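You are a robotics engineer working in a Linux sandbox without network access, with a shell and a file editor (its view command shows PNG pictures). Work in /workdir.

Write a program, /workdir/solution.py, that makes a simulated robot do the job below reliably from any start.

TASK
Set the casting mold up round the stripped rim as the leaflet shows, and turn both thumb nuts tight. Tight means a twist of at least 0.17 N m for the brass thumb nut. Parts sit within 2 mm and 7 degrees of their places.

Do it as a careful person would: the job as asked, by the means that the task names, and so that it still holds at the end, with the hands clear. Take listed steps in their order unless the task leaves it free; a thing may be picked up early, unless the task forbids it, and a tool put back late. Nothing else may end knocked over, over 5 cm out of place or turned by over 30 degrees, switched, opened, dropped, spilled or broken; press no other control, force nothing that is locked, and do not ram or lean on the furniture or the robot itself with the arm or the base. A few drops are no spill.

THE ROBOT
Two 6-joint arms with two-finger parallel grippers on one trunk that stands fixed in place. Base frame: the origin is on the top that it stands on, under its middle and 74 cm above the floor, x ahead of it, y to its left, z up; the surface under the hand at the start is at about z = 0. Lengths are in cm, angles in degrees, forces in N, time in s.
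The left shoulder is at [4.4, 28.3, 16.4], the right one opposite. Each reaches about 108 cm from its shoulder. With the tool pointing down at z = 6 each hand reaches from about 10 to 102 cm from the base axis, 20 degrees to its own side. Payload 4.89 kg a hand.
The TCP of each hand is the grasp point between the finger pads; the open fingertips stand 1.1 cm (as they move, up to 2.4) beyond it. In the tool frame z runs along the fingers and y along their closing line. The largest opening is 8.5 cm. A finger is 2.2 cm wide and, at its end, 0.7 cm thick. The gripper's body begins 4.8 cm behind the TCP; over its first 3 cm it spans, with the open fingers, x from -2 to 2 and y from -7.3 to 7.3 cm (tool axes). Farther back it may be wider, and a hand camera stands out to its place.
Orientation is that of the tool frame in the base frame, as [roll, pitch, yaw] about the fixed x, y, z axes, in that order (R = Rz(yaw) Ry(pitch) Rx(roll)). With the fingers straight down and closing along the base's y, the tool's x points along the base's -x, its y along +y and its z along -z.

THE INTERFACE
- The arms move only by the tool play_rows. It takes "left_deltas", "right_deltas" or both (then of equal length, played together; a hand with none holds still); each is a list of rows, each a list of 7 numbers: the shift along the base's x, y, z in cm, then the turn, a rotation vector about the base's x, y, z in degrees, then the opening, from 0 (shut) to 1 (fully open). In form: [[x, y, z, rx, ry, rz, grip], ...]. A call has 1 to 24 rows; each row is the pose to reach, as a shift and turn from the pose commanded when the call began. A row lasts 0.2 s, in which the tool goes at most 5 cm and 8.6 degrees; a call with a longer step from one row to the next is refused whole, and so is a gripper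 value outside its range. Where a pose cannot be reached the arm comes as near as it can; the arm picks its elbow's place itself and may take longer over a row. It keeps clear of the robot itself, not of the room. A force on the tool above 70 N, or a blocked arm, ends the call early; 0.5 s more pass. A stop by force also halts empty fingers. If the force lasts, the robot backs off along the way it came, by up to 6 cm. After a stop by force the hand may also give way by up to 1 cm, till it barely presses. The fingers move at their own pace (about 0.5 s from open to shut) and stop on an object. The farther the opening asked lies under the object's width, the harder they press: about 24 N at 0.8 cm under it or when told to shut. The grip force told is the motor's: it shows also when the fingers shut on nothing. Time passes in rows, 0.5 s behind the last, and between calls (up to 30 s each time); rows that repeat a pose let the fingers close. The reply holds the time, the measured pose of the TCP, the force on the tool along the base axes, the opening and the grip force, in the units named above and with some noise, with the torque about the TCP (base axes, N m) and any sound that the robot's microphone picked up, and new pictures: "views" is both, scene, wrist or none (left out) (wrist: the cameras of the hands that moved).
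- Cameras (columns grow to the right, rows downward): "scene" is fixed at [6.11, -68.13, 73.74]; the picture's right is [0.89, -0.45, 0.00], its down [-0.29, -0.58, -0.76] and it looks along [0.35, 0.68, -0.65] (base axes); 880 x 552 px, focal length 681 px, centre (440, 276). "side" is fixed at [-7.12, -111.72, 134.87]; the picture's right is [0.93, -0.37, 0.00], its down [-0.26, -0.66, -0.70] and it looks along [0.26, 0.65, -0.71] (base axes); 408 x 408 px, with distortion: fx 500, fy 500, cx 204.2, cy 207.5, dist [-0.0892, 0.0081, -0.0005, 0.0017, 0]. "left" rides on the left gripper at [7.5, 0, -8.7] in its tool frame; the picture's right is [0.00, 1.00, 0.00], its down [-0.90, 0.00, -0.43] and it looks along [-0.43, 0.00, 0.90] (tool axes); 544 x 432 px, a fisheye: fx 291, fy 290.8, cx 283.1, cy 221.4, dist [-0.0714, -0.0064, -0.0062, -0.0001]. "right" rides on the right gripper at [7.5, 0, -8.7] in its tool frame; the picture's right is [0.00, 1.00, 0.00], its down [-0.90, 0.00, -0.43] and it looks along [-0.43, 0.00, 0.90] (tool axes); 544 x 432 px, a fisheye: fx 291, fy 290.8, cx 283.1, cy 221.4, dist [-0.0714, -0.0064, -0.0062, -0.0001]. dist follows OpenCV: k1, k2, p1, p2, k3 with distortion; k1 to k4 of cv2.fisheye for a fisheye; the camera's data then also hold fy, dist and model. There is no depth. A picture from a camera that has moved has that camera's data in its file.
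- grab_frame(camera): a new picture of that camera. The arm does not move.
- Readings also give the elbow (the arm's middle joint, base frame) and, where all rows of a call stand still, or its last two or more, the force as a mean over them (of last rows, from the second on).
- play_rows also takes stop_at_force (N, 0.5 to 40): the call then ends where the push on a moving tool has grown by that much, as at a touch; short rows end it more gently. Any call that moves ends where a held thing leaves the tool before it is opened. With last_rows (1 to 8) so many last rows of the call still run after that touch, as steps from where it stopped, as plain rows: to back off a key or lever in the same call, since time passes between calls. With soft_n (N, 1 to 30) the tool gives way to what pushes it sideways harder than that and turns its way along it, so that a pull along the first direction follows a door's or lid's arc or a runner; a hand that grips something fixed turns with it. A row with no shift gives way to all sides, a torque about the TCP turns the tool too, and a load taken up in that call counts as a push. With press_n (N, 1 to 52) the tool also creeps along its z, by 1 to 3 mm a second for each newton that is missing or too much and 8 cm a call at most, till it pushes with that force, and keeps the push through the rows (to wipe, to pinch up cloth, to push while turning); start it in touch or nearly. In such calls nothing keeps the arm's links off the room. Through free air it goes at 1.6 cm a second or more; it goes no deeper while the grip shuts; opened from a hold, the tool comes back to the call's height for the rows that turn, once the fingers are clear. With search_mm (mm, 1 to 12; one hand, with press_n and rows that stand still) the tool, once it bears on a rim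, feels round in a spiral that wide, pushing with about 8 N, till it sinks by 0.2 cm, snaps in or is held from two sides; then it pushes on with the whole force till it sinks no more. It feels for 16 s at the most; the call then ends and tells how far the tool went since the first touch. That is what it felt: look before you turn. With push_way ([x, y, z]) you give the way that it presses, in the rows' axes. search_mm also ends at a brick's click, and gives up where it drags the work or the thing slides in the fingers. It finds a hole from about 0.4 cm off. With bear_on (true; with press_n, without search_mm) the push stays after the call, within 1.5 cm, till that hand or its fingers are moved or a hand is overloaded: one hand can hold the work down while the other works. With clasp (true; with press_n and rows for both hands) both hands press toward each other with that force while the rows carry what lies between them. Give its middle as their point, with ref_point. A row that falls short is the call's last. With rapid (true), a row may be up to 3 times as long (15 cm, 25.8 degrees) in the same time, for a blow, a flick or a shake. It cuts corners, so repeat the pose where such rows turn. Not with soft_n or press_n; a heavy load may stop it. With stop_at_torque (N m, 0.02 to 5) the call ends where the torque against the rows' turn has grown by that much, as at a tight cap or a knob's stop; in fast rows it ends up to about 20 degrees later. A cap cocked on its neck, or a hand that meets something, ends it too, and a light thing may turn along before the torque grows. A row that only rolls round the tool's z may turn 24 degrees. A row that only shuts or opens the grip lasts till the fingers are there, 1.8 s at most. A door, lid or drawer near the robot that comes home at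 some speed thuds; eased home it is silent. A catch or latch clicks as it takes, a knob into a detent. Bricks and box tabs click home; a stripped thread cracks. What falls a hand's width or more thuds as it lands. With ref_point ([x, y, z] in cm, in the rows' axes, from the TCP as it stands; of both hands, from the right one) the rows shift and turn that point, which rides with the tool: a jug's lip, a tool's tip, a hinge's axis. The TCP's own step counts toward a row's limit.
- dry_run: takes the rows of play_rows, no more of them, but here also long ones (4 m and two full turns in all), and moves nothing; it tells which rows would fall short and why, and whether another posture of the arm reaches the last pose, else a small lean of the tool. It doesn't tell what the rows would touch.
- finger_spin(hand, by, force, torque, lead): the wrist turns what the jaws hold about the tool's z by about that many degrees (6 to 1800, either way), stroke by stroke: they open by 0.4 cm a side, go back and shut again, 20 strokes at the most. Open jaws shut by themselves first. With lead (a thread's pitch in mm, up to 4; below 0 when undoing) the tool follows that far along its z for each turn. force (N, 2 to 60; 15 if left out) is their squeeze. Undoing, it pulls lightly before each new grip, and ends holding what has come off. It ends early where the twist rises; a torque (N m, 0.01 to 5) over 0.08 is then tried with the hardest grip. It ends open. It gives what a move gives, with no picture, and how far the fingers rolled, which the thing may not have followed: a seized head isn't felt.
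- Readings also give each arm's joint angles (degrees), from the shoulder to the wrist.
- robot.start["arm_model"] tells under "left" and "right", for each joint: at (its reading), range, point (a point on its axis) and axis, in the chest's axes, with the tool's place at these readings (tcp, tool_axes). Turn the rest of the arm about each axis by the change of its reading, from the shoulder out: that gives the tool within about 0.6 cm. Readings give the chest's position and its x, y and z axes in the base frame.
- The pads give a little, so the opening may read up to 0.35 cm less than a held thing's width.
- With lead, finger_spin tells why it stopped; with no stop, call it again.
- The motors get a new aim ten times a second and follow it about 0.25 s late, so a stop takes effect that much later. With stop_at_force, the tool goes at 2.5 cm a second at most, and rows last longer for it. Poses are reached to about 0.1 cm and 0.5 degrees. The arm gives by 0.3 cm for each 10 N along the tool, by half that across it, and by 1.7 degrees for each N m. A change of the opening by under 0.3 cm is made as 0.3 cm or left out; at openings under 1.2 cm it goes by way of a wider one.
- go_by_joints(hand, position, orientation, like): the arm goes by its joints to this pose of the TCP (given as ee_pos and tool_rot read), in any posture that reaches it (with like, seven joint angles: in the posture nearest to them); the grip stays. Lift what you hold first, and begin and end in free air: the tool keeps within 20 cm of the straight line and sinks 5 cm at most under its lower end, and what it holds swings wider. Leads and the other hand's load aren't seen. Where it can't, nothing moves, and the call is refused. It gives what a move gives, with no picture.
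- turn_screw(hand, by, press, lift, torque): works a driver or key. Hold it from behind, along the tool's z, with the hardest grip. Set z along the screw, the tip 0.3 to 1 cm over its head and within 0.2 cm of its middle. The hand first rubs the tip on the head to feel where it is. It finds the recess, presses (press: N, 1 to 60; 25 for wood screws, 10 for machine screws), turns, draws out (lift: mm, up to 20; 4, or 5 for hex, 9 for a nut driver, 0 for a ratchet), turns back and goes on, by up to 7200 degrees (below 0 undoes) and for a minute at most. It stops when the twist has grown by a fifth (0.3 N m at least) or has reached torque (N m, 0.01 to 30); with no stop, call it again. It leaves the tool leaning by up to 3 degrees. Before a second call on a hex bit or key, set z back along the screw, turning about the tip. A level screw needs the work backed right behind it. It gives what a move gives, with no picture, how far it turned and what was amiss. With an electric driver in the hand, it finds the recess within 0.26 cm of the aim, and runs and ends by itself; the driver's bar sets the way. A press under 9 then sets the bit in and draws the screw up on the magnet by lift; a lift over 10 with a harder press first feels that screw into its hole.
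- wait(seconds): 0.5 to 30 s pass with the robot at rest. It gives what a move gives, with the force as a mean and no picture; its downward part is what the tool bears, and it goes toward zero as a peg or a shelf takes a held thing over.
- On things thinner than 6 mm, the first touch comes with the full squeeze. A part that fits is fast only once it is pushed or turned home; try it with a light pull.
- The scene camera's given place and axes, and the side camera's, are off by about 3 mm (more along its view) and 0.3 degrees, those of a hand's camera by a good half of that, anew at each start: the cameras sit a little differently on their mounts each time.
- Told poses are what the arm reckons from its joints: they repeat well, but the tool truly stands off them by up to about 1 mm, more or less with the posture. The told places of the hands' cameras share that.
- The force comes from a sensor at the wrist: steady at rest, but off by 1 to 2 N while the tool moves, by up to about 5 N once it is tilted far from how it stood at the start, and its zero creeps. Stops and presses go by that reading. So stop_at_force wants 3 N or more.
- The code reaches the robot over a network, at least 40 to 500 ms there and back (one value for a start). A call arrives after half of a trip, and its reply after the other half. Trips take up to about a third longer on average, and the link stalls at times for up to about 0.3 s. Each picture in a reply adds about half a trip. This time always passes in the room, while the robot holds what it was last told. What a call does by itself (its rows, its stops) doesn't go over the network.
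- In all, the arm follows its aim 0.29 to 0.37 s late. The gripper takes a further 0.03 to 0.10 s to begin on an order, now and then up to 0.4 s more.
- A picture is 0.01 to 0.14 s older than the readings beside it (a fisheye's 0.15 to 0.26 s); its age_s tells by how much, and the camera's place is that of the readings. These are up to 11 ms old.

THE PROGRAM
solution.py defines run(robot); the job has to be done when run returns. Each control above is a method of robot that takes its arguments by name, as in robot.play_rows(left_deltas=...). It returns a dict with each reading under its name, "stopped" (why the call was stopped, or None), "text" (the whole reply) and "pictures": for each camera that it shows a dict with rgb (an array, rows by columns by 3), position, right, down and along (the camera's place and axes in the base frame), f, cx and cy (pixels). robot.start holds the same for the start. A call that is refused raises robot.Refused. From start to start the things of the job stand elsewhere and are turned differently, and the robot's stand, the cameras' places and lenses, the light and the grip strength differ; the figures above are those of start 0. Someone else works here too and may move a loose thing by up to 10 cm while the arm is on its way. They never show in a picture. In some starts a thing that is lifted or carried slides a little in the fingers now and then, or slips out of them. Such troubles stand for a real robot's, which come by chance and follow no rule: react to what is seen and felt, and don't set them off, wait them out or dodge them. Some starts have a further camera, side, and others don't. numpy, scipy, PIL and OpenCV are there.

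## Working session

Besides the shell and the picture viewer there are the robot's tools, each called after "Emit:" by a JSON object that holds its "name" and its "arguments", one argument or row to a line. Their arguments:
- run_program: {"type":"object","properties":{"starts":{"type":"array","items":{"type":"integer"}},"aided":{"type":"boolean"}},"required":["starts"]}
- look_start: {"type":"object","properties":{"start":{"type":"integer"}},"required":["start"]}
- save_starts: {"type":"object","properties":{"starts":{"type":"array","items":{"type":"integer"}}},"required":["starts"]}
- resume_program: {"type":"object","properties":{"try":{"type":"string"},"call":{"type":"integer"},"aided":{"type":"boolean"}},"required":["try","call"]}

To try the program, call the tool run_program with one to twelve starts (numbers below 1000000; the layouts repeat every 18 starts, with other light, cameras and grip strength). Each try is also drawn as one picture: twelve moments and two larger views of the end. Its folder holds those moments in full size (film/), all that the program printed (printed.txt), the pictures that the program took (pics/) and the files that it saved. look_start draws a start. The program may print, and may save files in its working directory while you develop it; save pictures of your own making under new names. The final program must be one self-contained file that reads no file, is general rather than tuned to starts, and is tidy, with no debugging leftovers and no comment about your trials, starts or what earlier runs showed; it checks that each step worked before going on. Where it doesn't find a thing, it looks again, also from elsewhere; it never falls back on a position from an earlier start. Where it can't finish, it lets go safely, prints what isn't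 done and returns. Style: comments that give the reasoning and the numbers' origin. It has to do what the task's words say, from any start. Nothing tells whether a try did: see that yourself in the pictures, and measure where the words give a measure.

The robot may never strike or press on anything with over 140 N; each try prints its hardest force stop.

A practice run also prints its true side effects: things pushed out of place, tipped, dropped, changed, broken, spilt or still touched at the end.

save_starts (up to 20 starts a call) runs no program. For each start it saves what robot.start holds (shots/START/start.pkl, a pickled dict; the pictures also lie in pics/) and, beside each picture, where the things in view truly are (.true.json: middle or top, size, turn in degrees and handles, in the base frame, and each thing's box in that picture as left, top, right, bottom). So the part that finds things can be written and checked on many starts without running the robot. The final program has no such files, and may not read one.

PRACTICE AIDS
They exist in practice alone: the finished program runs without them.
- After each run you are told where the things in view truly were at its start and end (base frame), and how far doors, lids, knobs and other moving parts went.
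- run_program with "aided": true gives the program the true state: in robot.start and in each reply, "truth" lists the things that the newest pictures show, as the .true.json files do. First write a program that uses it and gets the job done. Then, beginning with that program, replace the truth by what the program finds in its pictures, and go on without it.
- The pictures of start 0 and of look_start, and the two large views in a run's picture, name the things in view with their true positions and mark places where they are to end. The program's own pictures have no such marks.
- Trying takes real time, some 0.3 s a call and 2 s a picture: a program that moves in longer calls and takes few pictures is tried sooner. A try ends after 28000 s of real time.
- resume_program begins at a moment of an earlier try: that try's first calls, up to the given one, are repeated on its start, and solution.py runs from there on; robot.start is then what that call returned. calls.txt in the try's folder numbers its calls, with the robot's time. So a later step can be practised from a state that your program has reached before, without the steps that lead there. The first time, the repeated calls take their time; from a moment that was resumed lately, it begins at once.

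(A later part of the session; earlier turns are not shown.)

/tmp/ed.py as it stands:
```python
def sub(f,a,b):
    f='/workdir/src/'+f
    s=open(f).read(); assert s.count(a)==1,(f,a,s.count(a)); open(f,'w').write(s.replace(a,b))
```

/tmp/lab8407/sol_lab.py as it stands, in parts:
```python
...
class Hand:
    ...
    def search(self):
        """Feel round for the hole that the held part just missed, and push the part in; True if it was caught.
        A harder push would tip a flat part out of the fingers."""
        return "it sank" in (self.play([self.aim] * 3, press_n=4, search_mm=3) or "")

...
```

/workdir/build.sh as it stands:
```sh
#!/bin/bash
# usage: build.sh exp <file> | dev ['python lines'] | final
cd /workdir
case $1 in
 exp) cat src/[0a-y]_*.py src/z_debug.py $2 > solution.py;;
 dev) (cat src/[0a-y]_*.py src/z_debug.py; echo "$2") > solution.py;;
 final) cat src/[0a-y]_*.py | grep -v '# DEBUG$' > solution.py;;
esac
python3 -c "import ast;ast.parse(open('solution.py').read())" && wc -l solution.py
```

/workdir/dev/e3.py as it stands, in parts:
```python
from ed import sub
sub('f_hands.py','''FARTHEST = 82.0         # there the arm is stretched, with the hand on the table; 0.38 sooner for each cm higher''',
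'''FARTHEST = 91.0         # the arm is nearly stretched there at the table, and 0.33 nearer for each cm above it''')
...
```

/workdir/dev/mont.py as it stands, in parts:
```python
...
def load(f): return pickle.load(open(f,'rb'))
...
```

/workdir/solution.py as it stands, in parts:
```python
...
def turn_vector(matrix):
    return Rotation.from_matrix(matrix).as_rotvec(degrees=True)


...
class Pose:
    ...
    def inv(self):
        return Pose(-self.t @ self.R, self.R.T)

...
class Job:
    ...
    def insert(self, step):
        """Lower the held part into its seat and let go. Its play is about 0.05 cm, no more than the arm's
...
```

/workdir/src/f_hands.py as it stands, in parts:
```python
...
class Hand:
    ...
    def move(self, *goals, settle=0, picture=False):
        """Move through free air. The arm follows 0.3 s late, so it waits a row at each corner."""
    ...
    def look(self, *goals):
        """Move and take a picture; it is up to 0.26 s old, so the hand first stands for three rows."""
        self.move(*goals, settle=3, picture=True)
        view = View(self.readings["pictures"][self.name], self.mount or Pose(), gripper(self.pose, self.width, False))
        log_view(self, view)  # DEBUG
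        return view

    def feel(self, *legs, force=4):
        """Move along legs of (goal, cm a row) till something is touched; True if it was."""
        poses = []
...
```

```bash
cd /workdir && cat src/c_vision.py src/d_finding.py
```

```text
# ---------------------------------------------------------------------------
# Measuring: a shape's edges are laid over the pictures and moved till they fit
# ---------------------------------------------------------------------------

def indices(pixels):
    return tuple(np.rint(pixels[..., k]).astype(int) for k in (1, 0))


class View:
    """One picture of a hand's fisheye camera."""

    def __init__(self, picture, mount, own_hand):
        self.image = np.asarray(picture["rgb"], np.float32)
        axes = np.array([picture["right"], picture["down"], picture["along"]]).T
        self.told = Pose(picture["position"], Rotation.from_matrix(axes).as_matrix())
        self.pose = self.told @ mount
        self.focal = np.array([picture["f"], picture.get("fy", picture["f"])])
        self.centre = np.array([picture["cx"], picture["cy"]])
        self.bend = np.r_[np.array(picture["dist"])[::-1], 1.0]
        self.own_hand = own_hand
        self.taken = np.zeros(self.image.shape[:2], np.uint8)

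    def without(self, things):
        """The same view, in which the edges of these things speak for nothing else."""
        view = copy.copy(self)
        view.taken = self.taken.copy()
        for thing in things:
            _, pixels, normals = self.edges(thing, things)
            ends = pixels[:, None] + normals[:, None, ::-1] * ((-4, 4), (4, -4))
            cv2.polylines(view.taken, np.rint(16 * ends).astype(np.int32), False, 1, 2, shift=4)
        return view

    def project(self, points):
        p = (points - self.pose.t) @ self.pose.R
        off = np.sqrt(p[..., 0] ** 2 + p[..., 1] ** 2) + 1e-9
        theta = np.minimum(np.arctan2(off, p[..., 2]), 1.3)
        return self.centre + self.focal * p[..., :2] * (theta * np.polyval(self.bend, theta ** 2) / off)[..., None]

    def within(self, pixels, border=4):
        """Inside the picture and its round field, which is 282 px in radius."""
        size = np.array(self.image.shape[1::-1])
        return (((pixels > border) & (pixels < size - 1 - border)).all(-1)
                & (np.linalg.norm(pixels - self.centre, axis=-1) < 276 - border))

    def sees(self, points, bodies=()):
        seen = self.within(self.project(points))
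        sight = points - self.pose.t
        for body in (self.own_hand, *bodies):
            seen[seen] = body.entry(self.pose.t, unit(sight[seen])) > np.linalg.norm(sight[seen], axis=1)
        return seen

    def rays(self, pixels):
        slope = (pixels - self.centre) / self.focal
        angles = np.linspace(0, 1.3, 50)
        theta = np.interp(np.linalg.norm(slope, axis=-1), angles * np.polyval(self.bend, angles ** 2), angles)
        return np.c_[unit(slope) * np.sin(theta)[:, None], np.cos(theta)] @ self.pose.R.T

    def sample(self, pixels):
        pixels = pixels.astype(np.float32)
        return cv2.remap(self.image, pixels[..., 0], pixels[..., 1], cv2.INTER_LINEAR,
                         borderMode=cv2.BORDER_REPLICATE)

    def edges(self, body, others=()):
        """The body's edge points in sight: where they are, their pixels and the normals there."""
        points, tangents = body.shape.edges(body.pose.inv()(self.pose.t))
        points, tangents = body.pose(points), tangents @ body.pose.R.T
        seen = self.sees(points, (body, *others))
        points, tangents = points[seen], tangents[seen]
        pixels = self.project(points)
        along = self.project(points + 0.01 * tangents) - pixels
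        # An edge that points at the camera has no length in the picture.
        full = 0.01 * self.focal[0] / np.linalg.norm(points - self.pose.t, axis=1)
        keep = (np.linalg.norm(along, axis=1) > 0.2 * full) & (self.taken[indices(pixels)] == 0)
        return points[keep], pixels[keep], unit(along[keep])[:, ::-1] * (-1, 1)

    def nearest_edge(self, pixels, normals, reach):
        """Along each normal, the offset (px) and the steepness of the likeliest change in colour."""
        steps = np.arange(-reach - 1.5, reach + 1.51, 0.25)
        line = pixels[:, None] + steps[:, None] * normals[:, None]
        aside = 0.7 * normals[:, None, ::-1] * (-1, 1)
        profile = (self.sample(line - aside) + self.sample(line) + self.sample(line + aside)) / 3
        slope = 4 * np.linalg.norm(ndimage.gaussian_filter1d(profile, 2.5, axis=1, order=1), axis=2)
        mid = slope[:, 6:-6]
        peaks = (mid >= slope[:, 5:-7]) & (mid >= slope[:, 7:-5])
        merit = np.sqrt(mid) * peaks * np.exp(-0.5 * (steps[6:-6] / (0.9 * reach)) ** 2)
        best, rows = merit.argmax(1) + 6, np.arange(len(pixels))
        a, b, c = (slope[rows, best + k] for k in (-1, 0, 1))
        offset = steps[best] + 0.25 * np.clip(0.5 * (a - c) / np.minimum(a - 2 * b + c, -1e-6), -1, 1)
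        return offset, b * peaks.any(1)


def crowded(pixels, normals):
    """Edges with a parallel one under 2.5 px away: blur runs the two together."""
    gap = pixels[:, None] - pixels
    across = np.abs((gap * normals[:, None]).sum(2))
    close = ((gap ** 2).sum(2) < 20) & (np.abs(normals @ normals.T) > 0.95)
    return (close & (across > 0.8) & (across < 2.5)).any(1)


# How far each of a pose's six numbers (shift, then turn) is expected to be off before a fit.
FIXED = np.full(6, 1e-4)
ARM = np.full(6, 0.03)      # a camera's place, from one posture of the arm to the next
MOUNT = np.full(6, 0.2)     # a camera on its mount, as the robot's description gives it

# How far (px) each round of a fit looks for edges: from a guess good to 0.15 cm, to 0.4 cm and to 0.8 cm.
FINE, COARSE, WIDE = (3, 2, 1.5), (6, 4, 3, 2, 1.5, 1.5), (12, 10, 8, 6, 4, 3, 2, 1.5, 1.5)


class Support(typing.NamedTuple):
    """Of a body's edge points in sight, so many lie within 0.8 px of an edge in the pictures."""
    good: int
    seen: int

    @property
    def share(self):
        """0.6 to 0.95 for a thing in its true place, under 0.45 by chance."""
        return self.good / (self.seen + 5)

    @property
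    def margin(self):
        """To compare poses that differ in a few edges only: a hidden edge counts neither for nor against."""
        return self.good - 0.4 * self.seen


def support(views, body, others=()):
    good = seen = 0
    for view in views:
        _, pixels, normals = view.edges(body, others)
        if len(pixels):
            offset, steepness = view.nearest_edge(pixels, normals, 1.5)
            good, seen = good + ((np.abs(offset) < 0.8) & (steepness > 2.5)).sum(), seen + len(pixels)
    return Support(good, seen)


def fit(views, bodies, slack, others=(), reaches=COARSE, axes=np.eye(3), view_slack=FIXED, mount_slack=FIXED):
    """Move the bodies, each as far as its slack along these axes allows, till edges and pictures agree.

    The views may give a little too. Returns what all of them gave alike: the error of the camera's mount.
    """
    body_starts, view_starts = [Body(b.shape, b.pose) for b in bodies], [v.pose for v in views]
    spread = np.concatenate([*slack, *[view_slack] * len(views), mount_slack])
    steps = np.zeros((len(bodies) + len(views) + 1, 6))
    for reach in reaches:
        rows, misses, weights = [np.zeros((0, steps.size))], [[]], [[]]
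        for (k, view), (j, body) in itertools.product(enumerate(views), enumerate(bodies)):
            points, pixels, normals = view.edges(body, [b for b in (*bodies, *others) if b is not body])
            if len(points) < 3:
                continue
            offset, steepness = view.nearest_edge(pixels, normals, reach)
            # How far each edge moves along its normal (px) when its point moves 1 cm along x, y or z.
            moved = view.project(points[:, None] + 0.01 * np.eye(3)) - pixels[:, None]
            pull = 100 * (moved * normals[:, None]).sum(2)
            row = np.zeros((len(points), len(steps), 6))
            row[:, j] = np.c_[pull @ axes, np.radians(np.cross(points - body.middle, pull)) @ axes]
            row[:, -1] = row[:, len(bodies) + k] = -np.c_[
                pull @ view.pose.R, np.radians(np.cross(points - view.pose.t, pull)) @ view.pose.R]
            rows.append(row.reshape(len(points), -1))
            misses.append(offset)
            # Grain makes slopes of up to about 2 levels a pixel.
            weights.append(np.clip((steepness - 2) / 6, 0, 1) * np.where(crowded(pixels, normals), 0.2, 1))
        rows, misses, weights = np.vstack(rows), np.concatenate(misses), np.concatenate(weights)
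        change = np.zeros(steps.size)
        for _ in range(6):
            # Neighbouring points err together, so each counts as good to 0.7 px only; far ones fade out.
            w = weights / (1 + ((misses - rows @ change) / (0.35 * reach)) ** 2) ** 2 / 0.7 ** 2
            change = np.linalg.solve(rows.T @ (rows * w[:, None]) + np.diag(spread ** -2.0),
                                     rows.T @ (w * misses) - steps.ravel() / spread ** 2)
        steps += change.reshape(steps.shape)
        for body, start, step in zip(bodies, body_starts, steps):
            body.pose = start.pose.turned(turn(axes @ step[3:]), start.middle).shifted(axes @ step[:3])
        for view, start, step in zip(views, view_starts, steps[len(bodies):] + steps[-1]):
            view.pose = start @ Pose(step[:3], turn(step[3:]))
    return Pose(steps[-1, :3], turn(steps[-1, 3:]))


# ---------------------------------------------------------------------------
# Finding: several pictures are merged into a view from above, and searched
# for each thing's colour within its outline
# ---------------------------------------------------------------------------

def colours(rgb):
    """Brightness, blue over red, and green over both. As logarithms, the last two hardly mind shade."""
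    r, g, b = np.moveaxis(np.log(rgb + 8), -1, 0)
    return np.stack([(r + g + b) / 3, b - r, g - (r + b) / 2], -1)


# The lowest and the highest colour of each thing, from deep shade to glare.
YELLOW = (3.6, -2.6, 0.17), (5.6, -0.4, 1.2)
WHITE = (4.7, -0.15, -0.04), (5.6, 0.15, 0.05)
BLUE = (3.0, 0.3, -0.06), (5.4, 1.4, 0.12)
COLOURS = {
    BASE: WHITE, LEAFLET: WHITE, DOME: YELLOW, NUT: YELLOW,
    **dict.fromkeys(WALLS, ((4.2, -0.2, -0.04), (5.6, 0.16, 0.05))),
    PLATE: ((3.2, -0.4, 0.22), (5.5, 0.2, 0.8)),
    CONE: ((3.0, -2.4, -1.0), (5.5, -0.25, -0.13)),
    RIM: ((4.0, -0.6, 0.02), (5.6, -0.05, 0.16)),
    FRAME: ((3.0, -0.15, -0.04), (4.7, 0.2, 0.05)),
    STAND: ((3.4, -0.9, -0.02), (5.1, -0.25, 0.12)),
}
COLOUR_NOISE = np.array([0.2, 0.08, 0.04])


def likeness(colour, limits):
    beyond = np.maximum(np.maximum(limits[0] - colour, colour - limits[1]), 0) / COLOUR_NOISE
    return np.exp(-0.5 * (beyond ** 2).sum(-1)).astype(np.float32)


def colour_share(views, part, others):
    """How much of what is seen of a part has its colour."""
    points, found = part.pose(part.shape.skin[0]), [np.zeros(2)]
    for view in views:
        seen = view.sees(points, (part, *others))
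        found.append(likeness(colours(view.sample(view.project(points[None]))[0]), COLOURS[part.shape])[seen])
    return np.concatenate(found).mean()


class TopView:
    """An area at one height, as the median of the pictures: what is higher or lower, and glare, fade out."""

    def __init__(self, views, area, height, cell):
        self.cell, self.height = cell, height
        self.grid = np.stack(np.meshgrid(np.arange(*area[:2], cell), np.arange(*area[2:], cell), [height]), -1)[:, :, 0]
        sparse = self.grid[::4, ::4]
        layers = []
        for view in views:
            seen = ndimage.binary_erosion(view.sees(sparse.reshape(-1, 3)).reshape(sparse.shape[:2]), border_value=1)
            seen = np.kron(seen, np.ones((4, 4), bool))[:len(self.grid), :self.grid.shape[1]]
            layers.append(np.where(seen[..., None], colours(view.sample(view.project(self.grid))), np.inf))
        layers = np.sort(layers, 0)
        count = np.isfinite(layers).sum(0, keepdims=True)
        median = sum(np.take_along_axis(layers, k, 0)[0] for k in ((count - 1) // 2, count // 2)) / 2
        self.seen = count[0, ..., 0] > 0
        self.colour = median[tuple(ndimage.distance_transform_edt(~self.seen, return_indices=True)[1])]
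        # Edges as vectors of the doubled angle, so that it doesn't matter which side is the lighter.
        scaled = self.colour / COLOUR_NOISE
        gy, gx = (ndimage.gaussian_filter(scaled, (1.2, 1.2, 0), order=o) for o in ((1, 0, 0), (0, 1, 0)))
        power = (gx ** 2 + gy ** 2).sum(-1) + 0.25 ** 2
        self.edges = [(e.sum(-1) / power * self.seen).astype(np.float32) for e in (gx ** 2 - gy ** 2, 2 * gx * gy)]

    def merit(self, shape, yaw, colour):
        """At every place, how well the shape's outline, turned by yaw, lies on edges and holds its colour."""
        outlines = [turn(yaw * Z)[:2, :2] @ outline.T / self.cell for outline in shape.face]
        half = int(np.abs(outlines[0]).max()) + 2
        inside, *edges = np.zeros((3, 2 * half + 1, 2 * half + 1), np.float32)
        cv2.fillPoly(inside, [(16 * (o.T + half)).astype(np.int32) for o in outlines], 1.0, shift=4)
        for outline in outlines:
            for a, b in zip(outline.T, np.roll(outline.T, 1, 0)):
                columns, rows = np.rint(np.linspace(a, b, int(np.linalg.norm(b - a)) + 2) + half).astype(int).T
                across = 2 * np.radians(heading(b - a) + 90)
                edges[0][rows, columns], edges[1][rows, columns] = np.cos(across), np.sin(across)
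        total = lambda image, kernel: cv2.filter2D(image, -1, kernel, borderType=cv2.BORDER_CONSTANT)
        return (np.maximum(sum(map(total, self.edges, edges)) / np.hypot(*edges).sum(), 0)
                * total(colour, inside / inside.sum()))

    def matches(self, shape, yaws):
        """The likeliest poses of a shape, the best first."""
        colour = likeness(self.colour, COLOURS[shape]) * self.seen
        merits = np.array([self.merit(shape, yaw, colour) for yaw in yaws])
        merit = merits.max(0)
        peaks = (merit == ndimage.maximum_filter(merit, int(min(shape.size[:2]) / self.cell) | 1)) & (merit > 0.05)
        return [level(*self.grid[i, j, :2], self.height - shape.face_height, yaws[merits[:, i, j].argmax()])
                for i, j in sorted(zip(*peaks.nonzero()), key=lambda at: -merit[at])]

    def board(self):
        """The blue board that the kit lies on, as far as it is in view."""
        blue = ndimage.binary_opening(likeness(self.colour, BLUE) * self.seen > 0.5, iterations=3)
        labels = ndimage.label(blue)[0]
        points = self.grid[labels == np.bincount(labels.ravel(), blue.ravel()).argmax()][:, :2]
        return block(cv2.boxPoints(cv2.minAreaRect(points.astype(np.float32))), -1, BOARD_THICK, 0.5)


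def climb(shape, tally, middles, turns, stride):
    """Let the best of many poses, given by middle and rotation, climb by random steps. Returns those that end apart."""
    rng, best = np.random.default_rng(0), np.argsort(-tally(middles, turns))[:20]
    middles, turns = middles[best], turns[best]
    # A step turns the part's far ends about as far as it shifts them.
    levers = np.sqrt(shape.size @ shape.size - shape.size ** 2) / 2
    for size in np.geomspace(stride * levers.max(), 0.06, 24):
        steps = rng.normal(0, size, (24, len(best), 6)) * (rng.random((24, len(best), 6)) < 0.5)
        steps[0] = 0
        middles = middles + steps[..., :3]
        turns = turns @ Rotation.from_rotvec(steps[..., 3:].reshape(-1, 3) / levers).as_matrix().reshape(24, -1, 3, 3)
        totals = tally(middles.reshape(-1, 3), turns.reshape(-1, 3, 3)).reshape(24, -1)
        fittest = totals.argmax(0), np.arange(len(best))
        middles, turns, totals = middles[fittest], turns[fittest], totals[fittest]
    found = []
    for k in np.argsort(-totals):
        part = Body(shape, Pose(middles[k] - turns[k] @ shape.middle, turns[k]))
        if totals[k] > 0.7 * totals.max() and all(unlike(part, other) > 0.3 for other in found):
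            found.append(part)
    return found[:5]


class Traces:
    """What one picture shows of a part that is none of the known things.

    votes: for (1) or against (-1) the part by colour; 0 where a known thing could have that colour itself.
    edges: new edges that border on its colour, blurred, as complex numbers of twice their direction.
    """

    def __init__(self, view, shape, things):
        height, width = view.image.shape[:2]
        pixels = np.mgrid[:height:2, :width:2][::-1].reshape(2, -1).T + 0.5
        full = lambda values: np.kron(values.reshape(height // 2, -1), np.ones((2, 2), values.dtype))
        rays, alike = view.rays(pixels), likeness(colours(view.image), COLOURS[shape])
        table = np.where(view.within(pixels), np.abs(view.pose.t[2] / rays[:, 2]), 0)
        ranges = np.array([table, *(thing.entry(view.pose.t, rays) for thing in (view.own_hand, *things))])
        self.view, self.ranges = view, ndimage.minimum_filter(full(ranges.min(0)), 3)
        owners = full(ranges.argmin(0))
        # Stretches of the colour that are wider than the part can look are table or mat.
        across = int(min(1.3 * np.median(shape.size) * view.focal[0] / (view.pose.t[2] - 4), 200)) | 1
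        explained = cv2.morphologyEx(alike, cv2.MORPH_OPEN, np.ones((across, across), np.uint8)) > 0.3
        new = cv2.Canny(cv2.GaussianBlur(view.image, (0, 0), 0.8).astype(np.uint8), 20, 45) * (view.taken == 0)
        for k, thing in enumerate((view.own_hand, *things), 1):
            shown = owners == k
            if shown.any() and (thing.shape is LEAFLET or alike[shown].mean() > 0.25):
                explained |= shown
            if thing.shape is LEAFLET or thing is view.own_hand:
                new[ndimage.maximum_filter(shown, 11)] = 0
        self.votes = np.minimum(2 * alike - 1, ~ndimage.maximum_filter(explained, 7))
        gy, gx = (ndimage.gaussian_filter(view.image, (1, 1, 0), order=o) for o in ((1, 0, 0), (0, 1, 0)))
        doubled = -((gx + 1j * gy) ** 2).sum(-1)
        self.edges = 6 * ndimage.gaussian_filter(
            (new > 0) * ndimage.maximum_filter(alike, 5) * doubled / (np.abs(doubled) + 9), 2.5)

    def read(self, image, points):
        """The values of votes or edges at points; 0 where a known thing hides them."""
        at = indices(np.clip(self.view.project(points), 0, np.array(image.shape[::-1]) - 1))
        sight = self.view.pose.t - points
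        return image[at] * (np.einsum("...i,...i", sight, sight) < (self.ranges[at] + 0.4) ** 2)


def grid_over(area, step):
    return np.moveaxis(np.mgrid[area[0]:area[1]:step, area[2]:area[3]:step, 0.3:9.5:step], 0, -1)


def blobs(shape, traces, area):
    """Clusters of points in the area that the pictures vote for, the weightiest first."""
    grid = grid_over(area, 0.4 if shape in ROUND else 0.5)
    votes = np.array([trace.read(trace.votes, grid) for trace in traces], np.float32)
    weight = votes.sum(0) / ((votes != 0).sum(0) + 1)
    labels, count = ndimage.label(weight > 0.4, np.ones((3, 3, 3)))
    order = np.argsort(-ndimage.sum(weight - 0.3, labels, np.arange(count) + 1))
    return [grid[labels == label + 1] for label in order[:4]]


def poses_by_colour(shape, traces, blob):
    """However a part lies, it covers its colour in all pictures at once. It is thrown onto a blob in many ways."""
    traces = sorted(traces, key=lambda trace: -trace.read(trace.votes, blob).sum())[:4]

    def tally(middles, turns):
        points = middles[:, None] + (shape.skin[0] - shape.middle) @ turns.swapaxes(1, 2)
        facing, total = shape.skin[1] @ turns.swapaxes(1, 2), 0
        for trace in traces:
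            # Each vote counts by the size that its bit of the surface has in the picture.
            sight = trace.view.pose.t - points
            size = np.maximum(np.einsum("...i,...i", facing, sight), 0) / np.einsum("...i,...i", sight, sight) ** 1.5
            total += (trace.read(trace.votes, points) * size).sum(1)
        return total

    rng, rests = np.random.default_rng(0), Rotation.from_matrix([swing(up, Z) for up in KINDS[shape].ups])
    spins = Rotation.from_euler("z", rng.uniform(0, 7, (1200, 1))) * rests[rng.integers(len(rests), size=1200)]
    turns = np.vstack([spins.as_matrix(), Rotation.random(1200, random_state=0).as_matrix()])
    spots = rng.choice(shape.skin[0], len(turns)) - shape.middle
    return climb(shape, tally, rng.choice(blob, len(turns)) - np.einsum("nij,nj->ni", turns, spots), turns, 0.3)


def edges_in_space(traces, area):
    """Points and directions of edges that three pictures or more agree on."""
    grid = grid_over(area, 0.25).reshape(-1, 3)
    grid = grid[sum(np.abs(trace.read(trace.edges, grid)) > 0.3 for trace in traces) >= 3]
    planes = []
    for trace in traces:
        pixels, along = trace.view.project(grid), np.sqrt(trace.read(trace.edges, grid))
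        rays = trace.view.rays(pixels), trace.view.rays(pixels + np.c_[along.real, along.imag])
        planes.append(np.abs(along)[:, None] * unit(np.cross(*rays)))
    _, spreads, axes = np.linalg.svd(np.stack(planes, 1))
    agreed = spreads[:, 2] < 0.1 * spreads[:, 1]
    return grid[agreed], axes[agreed, 2]


def poses_by_edges(shape, traces, area, throws=20000):
    """Where a part lies on things of its own colour, its edges still show. It is thrown so that one meets one."""
    points, tangents = shape.edges(100 * Z)
    chosen = np.linspace(0, len(points) - 1, 64).astype(int)
    points, tangents = points[chosen] - shape.middle, tangents[chosen]

    def tally(middles, turns):
        at, ahead = (middles[:, None] + p @ turns.swapaxes(1, 2) for p in (points, points + 0.1 * tangents))
        total = 0
        for trace in traces:
            along = (trace.view.project(ahead) - trace.view.project(at)) @ (1, -1j)
            agreement = (trace.read(trace.edges, at) * along ** 2).real / (np.abs(along) ** 2 + 0.05)
            total += np.minimum(agreement, 0.8).sum(1)
        return total

    rng, (spots, ways) = np.random.default_rng(0), edges_in_space(traces, area)
    if not len(spots):
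        return []
    frames = lambda a: np.stack([a, b := unit(np.cross(a, rng.normal(size=a.shape))), np.cross(a, b)], -1)
    there, here = rng.integers(len(spots), size=throws), rng.integers(len(points), size=throws)
    turns = frames(ways[there] * rng.choice((-1, 1), (throws, 1))) @ frames(tangents[here]).swapaxes(1, 2)
    return climb(shape, tally, spots[there] - np.einsum("nij,nj->ni", turns, points[here]), turns, 0.08)


def unlike(a, b):
    """How far one part sticks out of another."""
    points = b.pose.inv()(a.points())
    return np.min([solid.distance(points) for solid in b.shape.solids], 0).max()
```

```bash
cd /workdir && awk '$2>499 && $2<535' runs/027_start100/trace.txt | cut -c1-330; python3 - <<'P'
import pickle
d=pickle.load(open('/workdir/runs/027_start100/state_075.pkl','rb'))
print(d['hands']); print(d['loose']); print(d['stand'])
P
```

```text
148 501.6 left play_rows {'left_deltas': 6, 'views': 'wrist'} (42.35 -3.89 13.07 | 179.7 -0.1 88.8) 8.53 [-0.5  0.1  0.3] []
149 505.9 left play_rows {'left_deltas': 9, 'views': 'wrist'} (34.03 -24.50 10.85 | 179.3 -0.2 73.9) 8.53 [-0.6  0.8  0.5] []
150 508.6 left play_rows {'left_deltas': 6, 'views': 'wrist'} (38.58 -34.02 10.83 | 179.4 -0.2 73.9) 8.53 [-0.7  0.8  0.8] []
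151 511.4 left play_rows {'left_deltas': 6, 'views': 'wrist'} (47.51 -28.26 10.86 | 179.3 -0.2 73.9) 8.53 [-0.6 -0.1  0.3] []
152 516.0 left play_rows {'left_deltas': 12} (40.87 -26.23 3.09 | 179.4 -0.2 2.2) 8.53 [-0.3  0.3  0.4] []
153 518.1 left play_rows {'left_deltas': 6, 'stop_at_force': 4} (40.91 -26.29 2.29 | 179.4 -0.2 2.2) 8.53 [-0.4  0.4  0.5] ["stopped in row 6 (left hand): the force on the tool changed by as much as was asked; the commanded pose now lies on the row's line, as far along as the tool got"]
154 519.3 left play_rows {'left_deltas': 1} (40.47 -26.51 3.27 | 179.9 -0.2 2.2) 8.53 [-0.5  0.2  0. ] []
155 521.2 left play_rows {'left_deltas': 4} (40.49 -26.54 16.02 | 179.9 -0.2 2.2) 8.53 [-0.6  0.6  0.4] []
156 524.0 left play_rows {'left_deltas': 7, 'views': 'wrist'} (37.33 -20.29 11.03 | 179.8 -0.1 26.6) 8.53 [-0.6  0.2  0.2] []
157 526.7 left play_rows {'left_deltas': 6, 'views': 'wrist'} (33.31 -30.12 11.00 | 179.8 0.0 26.6) 8.53 [-0.3  0.6  0.2] []
158 529.4 left play_rows {'left_deltas': 6, 'views': 'wrist'} (43.62 -32.81 11.04 | 179.8 -0.1 26.6) 8.53 [-1.6  0.   0.5] []
{'left': ((array([ 0.09563325,  0.05955373, -0.0325308 ]), array([[ 9.99999597e-01,  2.37686354e-04, -8.65301618e-04],
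       [-2.36970952e-04,  9.99999630e-01,  8.26774514e-04],
       [ 8.65497811e-04, -8.26569130e-04,  9.99999284e-01]])), (array([41.99095445, -4.14608621, 13.20721461]), array([[ 0.02296996,  0.99973616,  0.        ],
       [ 0.99973616, -0.02296996,  0.        ],
       [ 0.        ,  0.        , -1.        ]])), 8.53), 'right': (None, (array([-13.43044004, -83.7101582 ,  34.        ]), array([[ 0.42261826,  0.90630779,  0.        ],
       [ 0.90630779, -0.42261826,  0.        ],
       [ 0.        ,  0.        , -1.        ]])), 8.53)}
[('FRAME', (array([ 40.41778706, -26.64338881,   0.6986931 ]), array([[ 9.99247433e-01, -3.87850485e-02, -5.36739707e-04],
       [ 3.87851848e-02,  9.99247541e-01,  2.45899372e-04],
       [ 5.26798614e-04, -2.66531865e-04,  9.99999826e-01]]))), ('NUT', (array([ 22.72476371, -30.11212485,   2.24811207]), array([[ 9.99999956e-01, -2.95124975e-04,  3.62090556e-05],
       [-2.95120574e-04, -9.99999949e-01, -1.21475971e-04],
       [ 3.62449044e-05,  1.21465280e-04, -9.99999992e-01]]))), ('NUT', (array([ 22.66561646, -12.27537835,   0.56963566]), array([[ 9.99999991e-01, -1.21675927e-04, -5.17414986e-05],
       [ 1.21673374e-04,  9.99999991e-01, -4.93392074e-05],
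       [ 5.17475016e-05,  4.93329114e-05,  9.99999997e-01]])))]
('STAND', (array([30.43005679, 22.40820126,  0.54368165]), array([[ 1.48717546e-03, -9.99998651e-01,  6.97505070e-04],
       [ 9.99998619e-01,  1.48665702e-03, -7.43209344e-04],
       [ 7.42171391e-04,  6.98609389e-04,  9.99999481e-01]])))
```

```bash
cd /workdir && awk '$1>133 && $1<150' runs/027_start100/trace.txt | cut -c1-420; sed -n 92,106p runs/027_start100/log.txt
```

```text
134 444.8 left play_rows {'left_deltas': 11, 'views': 'wrist'} (38.57 24.91 12.36 | 180.0 0.0 112.0) 8.53 [-0.3 -0.4 -0.1] []
135 447.6 left play_rows {'left_deltas': 6, 'views': 'wrist'} (35.03 14.84 12.40 | 180.0 0.0 111.9) 8.53 [-0.2  0.2  0.2] []
136 450.4 left play_rows {'left_deltas': 6, 'views': 'wrist'} (25.59 19.73 12.36 | 180.0 0.0 111.9) 8.53 [0.5 0.1 0.3] []
137 453.1 left play_rows {'left_deltas': 4} (32.15 22.45 8.30 | -179.9 -0.1 90.2) 1.48 [-1.   0.   0.3] []
138 455.8 left play_rows {'left_deltas': 8, 'stop_at_force': 4} (32.16 22.45 6.51 | 180.0 -0.1 90.3) 1.48 [-0.1 -0.1  0.2] []
139 457.4 left play_rows {'left_deltas': 2} (32.15 22.45 6.52 | 180.0 -0.1 90.2) 0.52 [-1.   0.2  0.6] []
140 459.3 left play_rows {'left_deltas': 4, 'stop_at_force': 8} (32.15 22.45 7.48 | 180.0 -0.1 90.3) 0.52 [-0.1  0.1 -0.5] []
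141 463.4 left play_rows {'left_deltas': 15, 'views': 'wrist'} (34.97 -4.03 12.53 | 179.8 0.2 89.8) 0.47 [-0.3  0.4  0.4] []
142 467.1 left play_rows {'left_deltas': 22, 'stop_at_force': 4} (34.90 -4.08 11.15 | 179.8 0.1 89.8) 0.47 [-0.5  0.5  0.4] ["stopped in row 13 (left hand): the force on the tool changed by as much as was asked; the commanded pose now lies on the row's line, as far along as the tool got"]
143 490.1 left play_rows {'left_deltas': 3, 'press_n': 4, 'search_mm': 3} (34.92 -3.98 7.31 | -179.8 0.0 88.7) 0.52 [-9.7 -8.5  3.3] ['the left tool went since the first touch: [0.02, 0.1, 0.0]']
144 492.1 left play_rows {'left_deltas': 2} (34.90 -3.99 7.31 | -179.8 -0.1 88.8) 1.27 [-0.7  0.3  0.4] []
145 493.3 left play_rows {'left_deltas': 1} (35.28 -3.73 10.04 | 179.8 -0.2 88.8) 1.27 [-1.2  0.2 -0.1] []
146 496.1 left play_rows {'left_deltas': 7, 'views': 'wrist'} (28.33 -3.57 13.10 | 179.7 -0.1 88.8) 8.53 [-0.2  0.   0.2] []
147 498.9 left play_rows {'left_deltas': 6, 'views': 'wrist'} (35.14 -11.69 13.02 | 179.7 -0.1 88.8) 8.53 [-1.   0.4  0.2] []
148 501.6 left play_rows {'left_deltas': 6, 'views': 'wrist'} (42.35 -3.89 13.07 | 179.7 -0.1 88.8) 8.53 [-0.5  0.1  0.3] []
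149 505.9 left play_rows {'left_deltas': 9, 'views': 'wrist'} (34.03 -24.50 10.85 | 179.3 -0.2 73.9) 8.53 [-0.6  0.8  0.5] []
  find 66 LONG_WALL guesses 2 ['1.45/0.95 t1', '1.44/0.95 t1']
  part (41.57 -4.08 1.81 | -0.5 -0.2 -90.9) over seat 0.01
== 8 long wall clock 440.2 view 68 cpu 39
  find 69 LONG_WALL guesses 3 ['1.32/0.87 t0', '1.22/0.87free t0', '1.13/0.69 t0']
  part (32.13 22.48 0.97 | -0.0 -0.0 89.9) over seat inf
  grip left (32.15 22.45 6.52 | 180.0 -0.1 90.2) width 0.5 0.52 [-1.   0.2  0.6] up None
  in hand 72 [-0.03  0.08 -0.03] tilt 0.4 ['113/132', '95/120', '86/128', '83/127']
  base 72 (38.30 -4.09 0.58 | 0.0 -0.1 -90.8) 0.81
  down [-0.03  0.03 -3.85] short 3.85 (34.90 -4.08 11.15 | 179.8 0.1 89.8)
  search [ 0.06  0.03 -0.01] short 0.01 False 0.52
== 8 long wall clock 493.3 view 72 cpu 40
  base 73 (38.26 -4.06 0.60 | -0.0 -0.1 -91.0) 0.85
  find 73 LONG_WALL guesses 2 ['1.28/0.77 t1', '1.28/0.76 t1']
  part (34.94 -3.98 1.78 | -0.5 -0.3 -91.2) over seat 0.03
== 9 frame clock 501.6 view 75 cpu 41
```

```bash
cd /workdir && python3 - <<'P'
import pickle,glob,re,numpy as np
from scipy.spatial.transform import Rotation as Rot
res=[]
for d in sorted(glob.glob('runs/02[67]_start*')):
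    tr={}
    for l in open(d+'/trace.txt'):
        if l.startswith('   dry'): continue
        n=int(l.split()[0]); m=re.search(r"\} \(([^|]*)\|([^)]*)\)",l)
        tr[n]=(l.split()[2],np.array(m.group(1).split(),float),np.array(m.group(2).split(),float),'views' in l)
    for f in sorted(glob.glob(d+'/state_*.pkl')):
        s=pickle.load(open(f,'rb')); c=s.get('calls')
        if not c or c not in tr: continue
        name,t,e,v=tr[c]; aim=s['hands'][name][1]
        dt=t-aim[0]; dr=Rot.from_matrix(Rot.from_euler('xyz',e,degrees=True).as_matrix()@aim[1].T).as_rotvec(degrees=True)
        res.append((np.linalg.norm(dt),np.linalg.norm(dr),v,d[5:],c,dt.round(2),dr.round(1)))
for v in (True,False):
    a=np.array([r[:2] for r in res if r[2]==v]); print(v,len(a),np.percentile(a,[10,50,75,90,95,99],axis=0).round(3).T)
for r in sorted(res,key=lambda r:-r[0])[:30]: print(r[2:],round(r[0],2),round(r[1],2))
P
```

```text
True 139 [[0.026 0.054 0.074 0.09  0.109 0.199]
 [0.115 0.246 0.348 0.415 0.465 0.591]]
False 183 [[0.022 0.049 0.07  0.094 0.105 0.2  ]
 [0.    0.1   0.198 0.394 0.465 0.565]]
(True, '027_start100', 148, array([ 0.36,  0.26, -0.14]), array([ 0.1, -0.3,  0.1])) 0.46 0.34
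(False, '027_start100', 145, array([ 0.35,  0.25, -0.16]), array([ 0.2, -0.4,  0.1])) 0.46 0.46
(False, '026_start52', 173, array([0.19, 0.19, 0.11]), array([ 0.3, -0.3,  0. ])) 0.29 0.42
(True, '026_start52', 176, array([0.16, 0.17, 0.01]), array([ 0.4, -0.1,  0.1])) 0.23 0.42
(False, '027_start103', 109, array([ 0.13, -0.03, -0.12]), array([ 0.3, -0.4, -1.5])) 0.18 1.58
(True, '027_start105', 161, array([-0.12, -0.09,  0.01]), array([-0. , -0. ,  0.1])) 0.14 0.11
(True, '027_start103', 112, array([ 0.09, -0.07, -0.07]), array([ 0.2, -0.2, -1.8])) 0.14 1.82
(False, '027_start104', 27, array([-0.09,  0.09, -0.05]), array([-0.1,  0. ,  0. ])) 0.14 0.1
(True, '027_start103', 158, array([ 0.03, -0.12,  0.03]), array([ 0.2, -0. ,  0.1])) 0.13 0.23
(True, '027_start107', 133, array([ 0.05, -0.11, -0.01]), array([-0. , -0.2, -0.1])) 0.12 0.21
(False, '026_start52', 83, array([0.01, 0.12, 0.02]), array([ 0. , -0.1,  0. ])) 0.12 0.1
(True, '027_start105', 109, array([-0.09,  0.08, -0.01]), array([-0.2, -0.2,  0.3])) 0.12 0.44
(False, '027_start105', 158, array([-0.1 , -0.06,  0.01]), array([-0. , -0.1, -0. ])) 0.12 0.1
(False, '027_start103', 125, array([ 0.03, -0.11,  0.01]), array([-0. , -0.1,  0. ])) 0.11 0.1
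(False, '027_start101', 207, array([0.  , 0.1 , 0.05]), array([0., 0., 0.])) 0.11 0.0
(False, '026_start45', 272, array([-0.05, -0.08,  0.05]), array([-0. , -0.1, -0. ])) 0.11 0.1
(True, '027_start101', 134, array([-0.06, -0.08,  0.03]), array([-0.5,  0. , -0.2])) 0.11 0.56
(False, '027_start105', 284, array([0.05, 0.08, 0.04]), array([0., 0., 0.])) 0.11 0.0
(True, '027_start103', 97, array([ 0.01, -0.09, -0.04]), array([-0.3,  0.1, -0.1])) 0.1 0.31
(False, '027_start102', 160, array([ 0.08,  0.07, -0.  ]), array([ 0. , -0.1,  0. ])) 0.1 0.1
(False, '027_start101', 193, array([0.06, 0.06, 0.06]), array([ 0. , -0.1,  0.3])) 0.1 0.37
(False, '026_start46', 42, array([-0.06,  0.  , -0.08]), array([-0. , -0.1, -0. ])) 0.1 0.1
(False, '027_start105', 132, array([-0.  ,  0.09, -0.03]), array([-0.1, -0.1,  0. ])) 0.1 0.1
(False, '027_start105', 143, array([-0.07,  0.01, -0.07]), array([0., 0., 0.])) 0.1 0.0
(False, '027_start106', 129, array([-0.06,  0.03, -0.07]), array([-0.1, -0.2,  0.1])) 0.1 0.26
(True, '027_start104', 30, array([-0.07,  0.06,  0.01]), array([-0. , -0. , -0.1])) 0.1 0.08
(False, '027_start107', 70, array([-0.07,  0.05, -0.05]), array([0., 0., 0.])) 0.1 0.0
(True, '027_start102', 59, array([-0.09,  0.02, -0.03]), array([ 0.1, -0.1,  0.5])) 0.1 0.52
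(False, '027_start101', 28, array([-0.03,  0.06, -0.07]), array([-0.1,  0. ,  0. ])) 0.1 0.1
(True, '027_start106', 117, array([-0.09,  0.01,  0.03]), array([ 0.1, -0.2,  0. ])) 0.1 0.22
```

```bash
cd /workdir && cat dev/ed.py && python3 - <<'P'
import sys; sys.path.insert(0,'dev')
from ed import sub
sub('f_hands.py','''        self.move(*goals, settle=3, picture=True)
''','''        self.move(*goals, settle=3, picture=True)
        # At rest, the hand is within 0.1 cm and 0.5 degrees of what is commanded. If it seems further off, it was
        # being pressed aside when a call last ended early, and the aim noted then was wrong by that much.
        error = self.aim.inv() @ self.pose
        if np.linalg.norm(error.t) > 0.12 or np.linalg.norm(turn_vector(error.R)) > 0.6:
            self.aim = self.pose
''')
P
./build.sh dev 'CONFIG.update(limit=3000,cut=(0.2,1.0),drops={54:[5,7,9],55:[0,6,8],56:[3,5,10],57:[4,7,9],58:[1,6,11],59:[0,8,9],60:[2,3,6],61:[5,8,10]})'; grep -n "aim noted" solution.py
```

```text
def sub(f,a,b):
    f='/workdir/src/'+f
    s=open(f).read(); assert s.count(a)==1,(f,a,s.count(a)); open(f,'w').write(s.replace(a,b))
2050 solution.py
1338:        # being pressed aside when a call last ended early, and the aim noted then was wrong by that much.
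```

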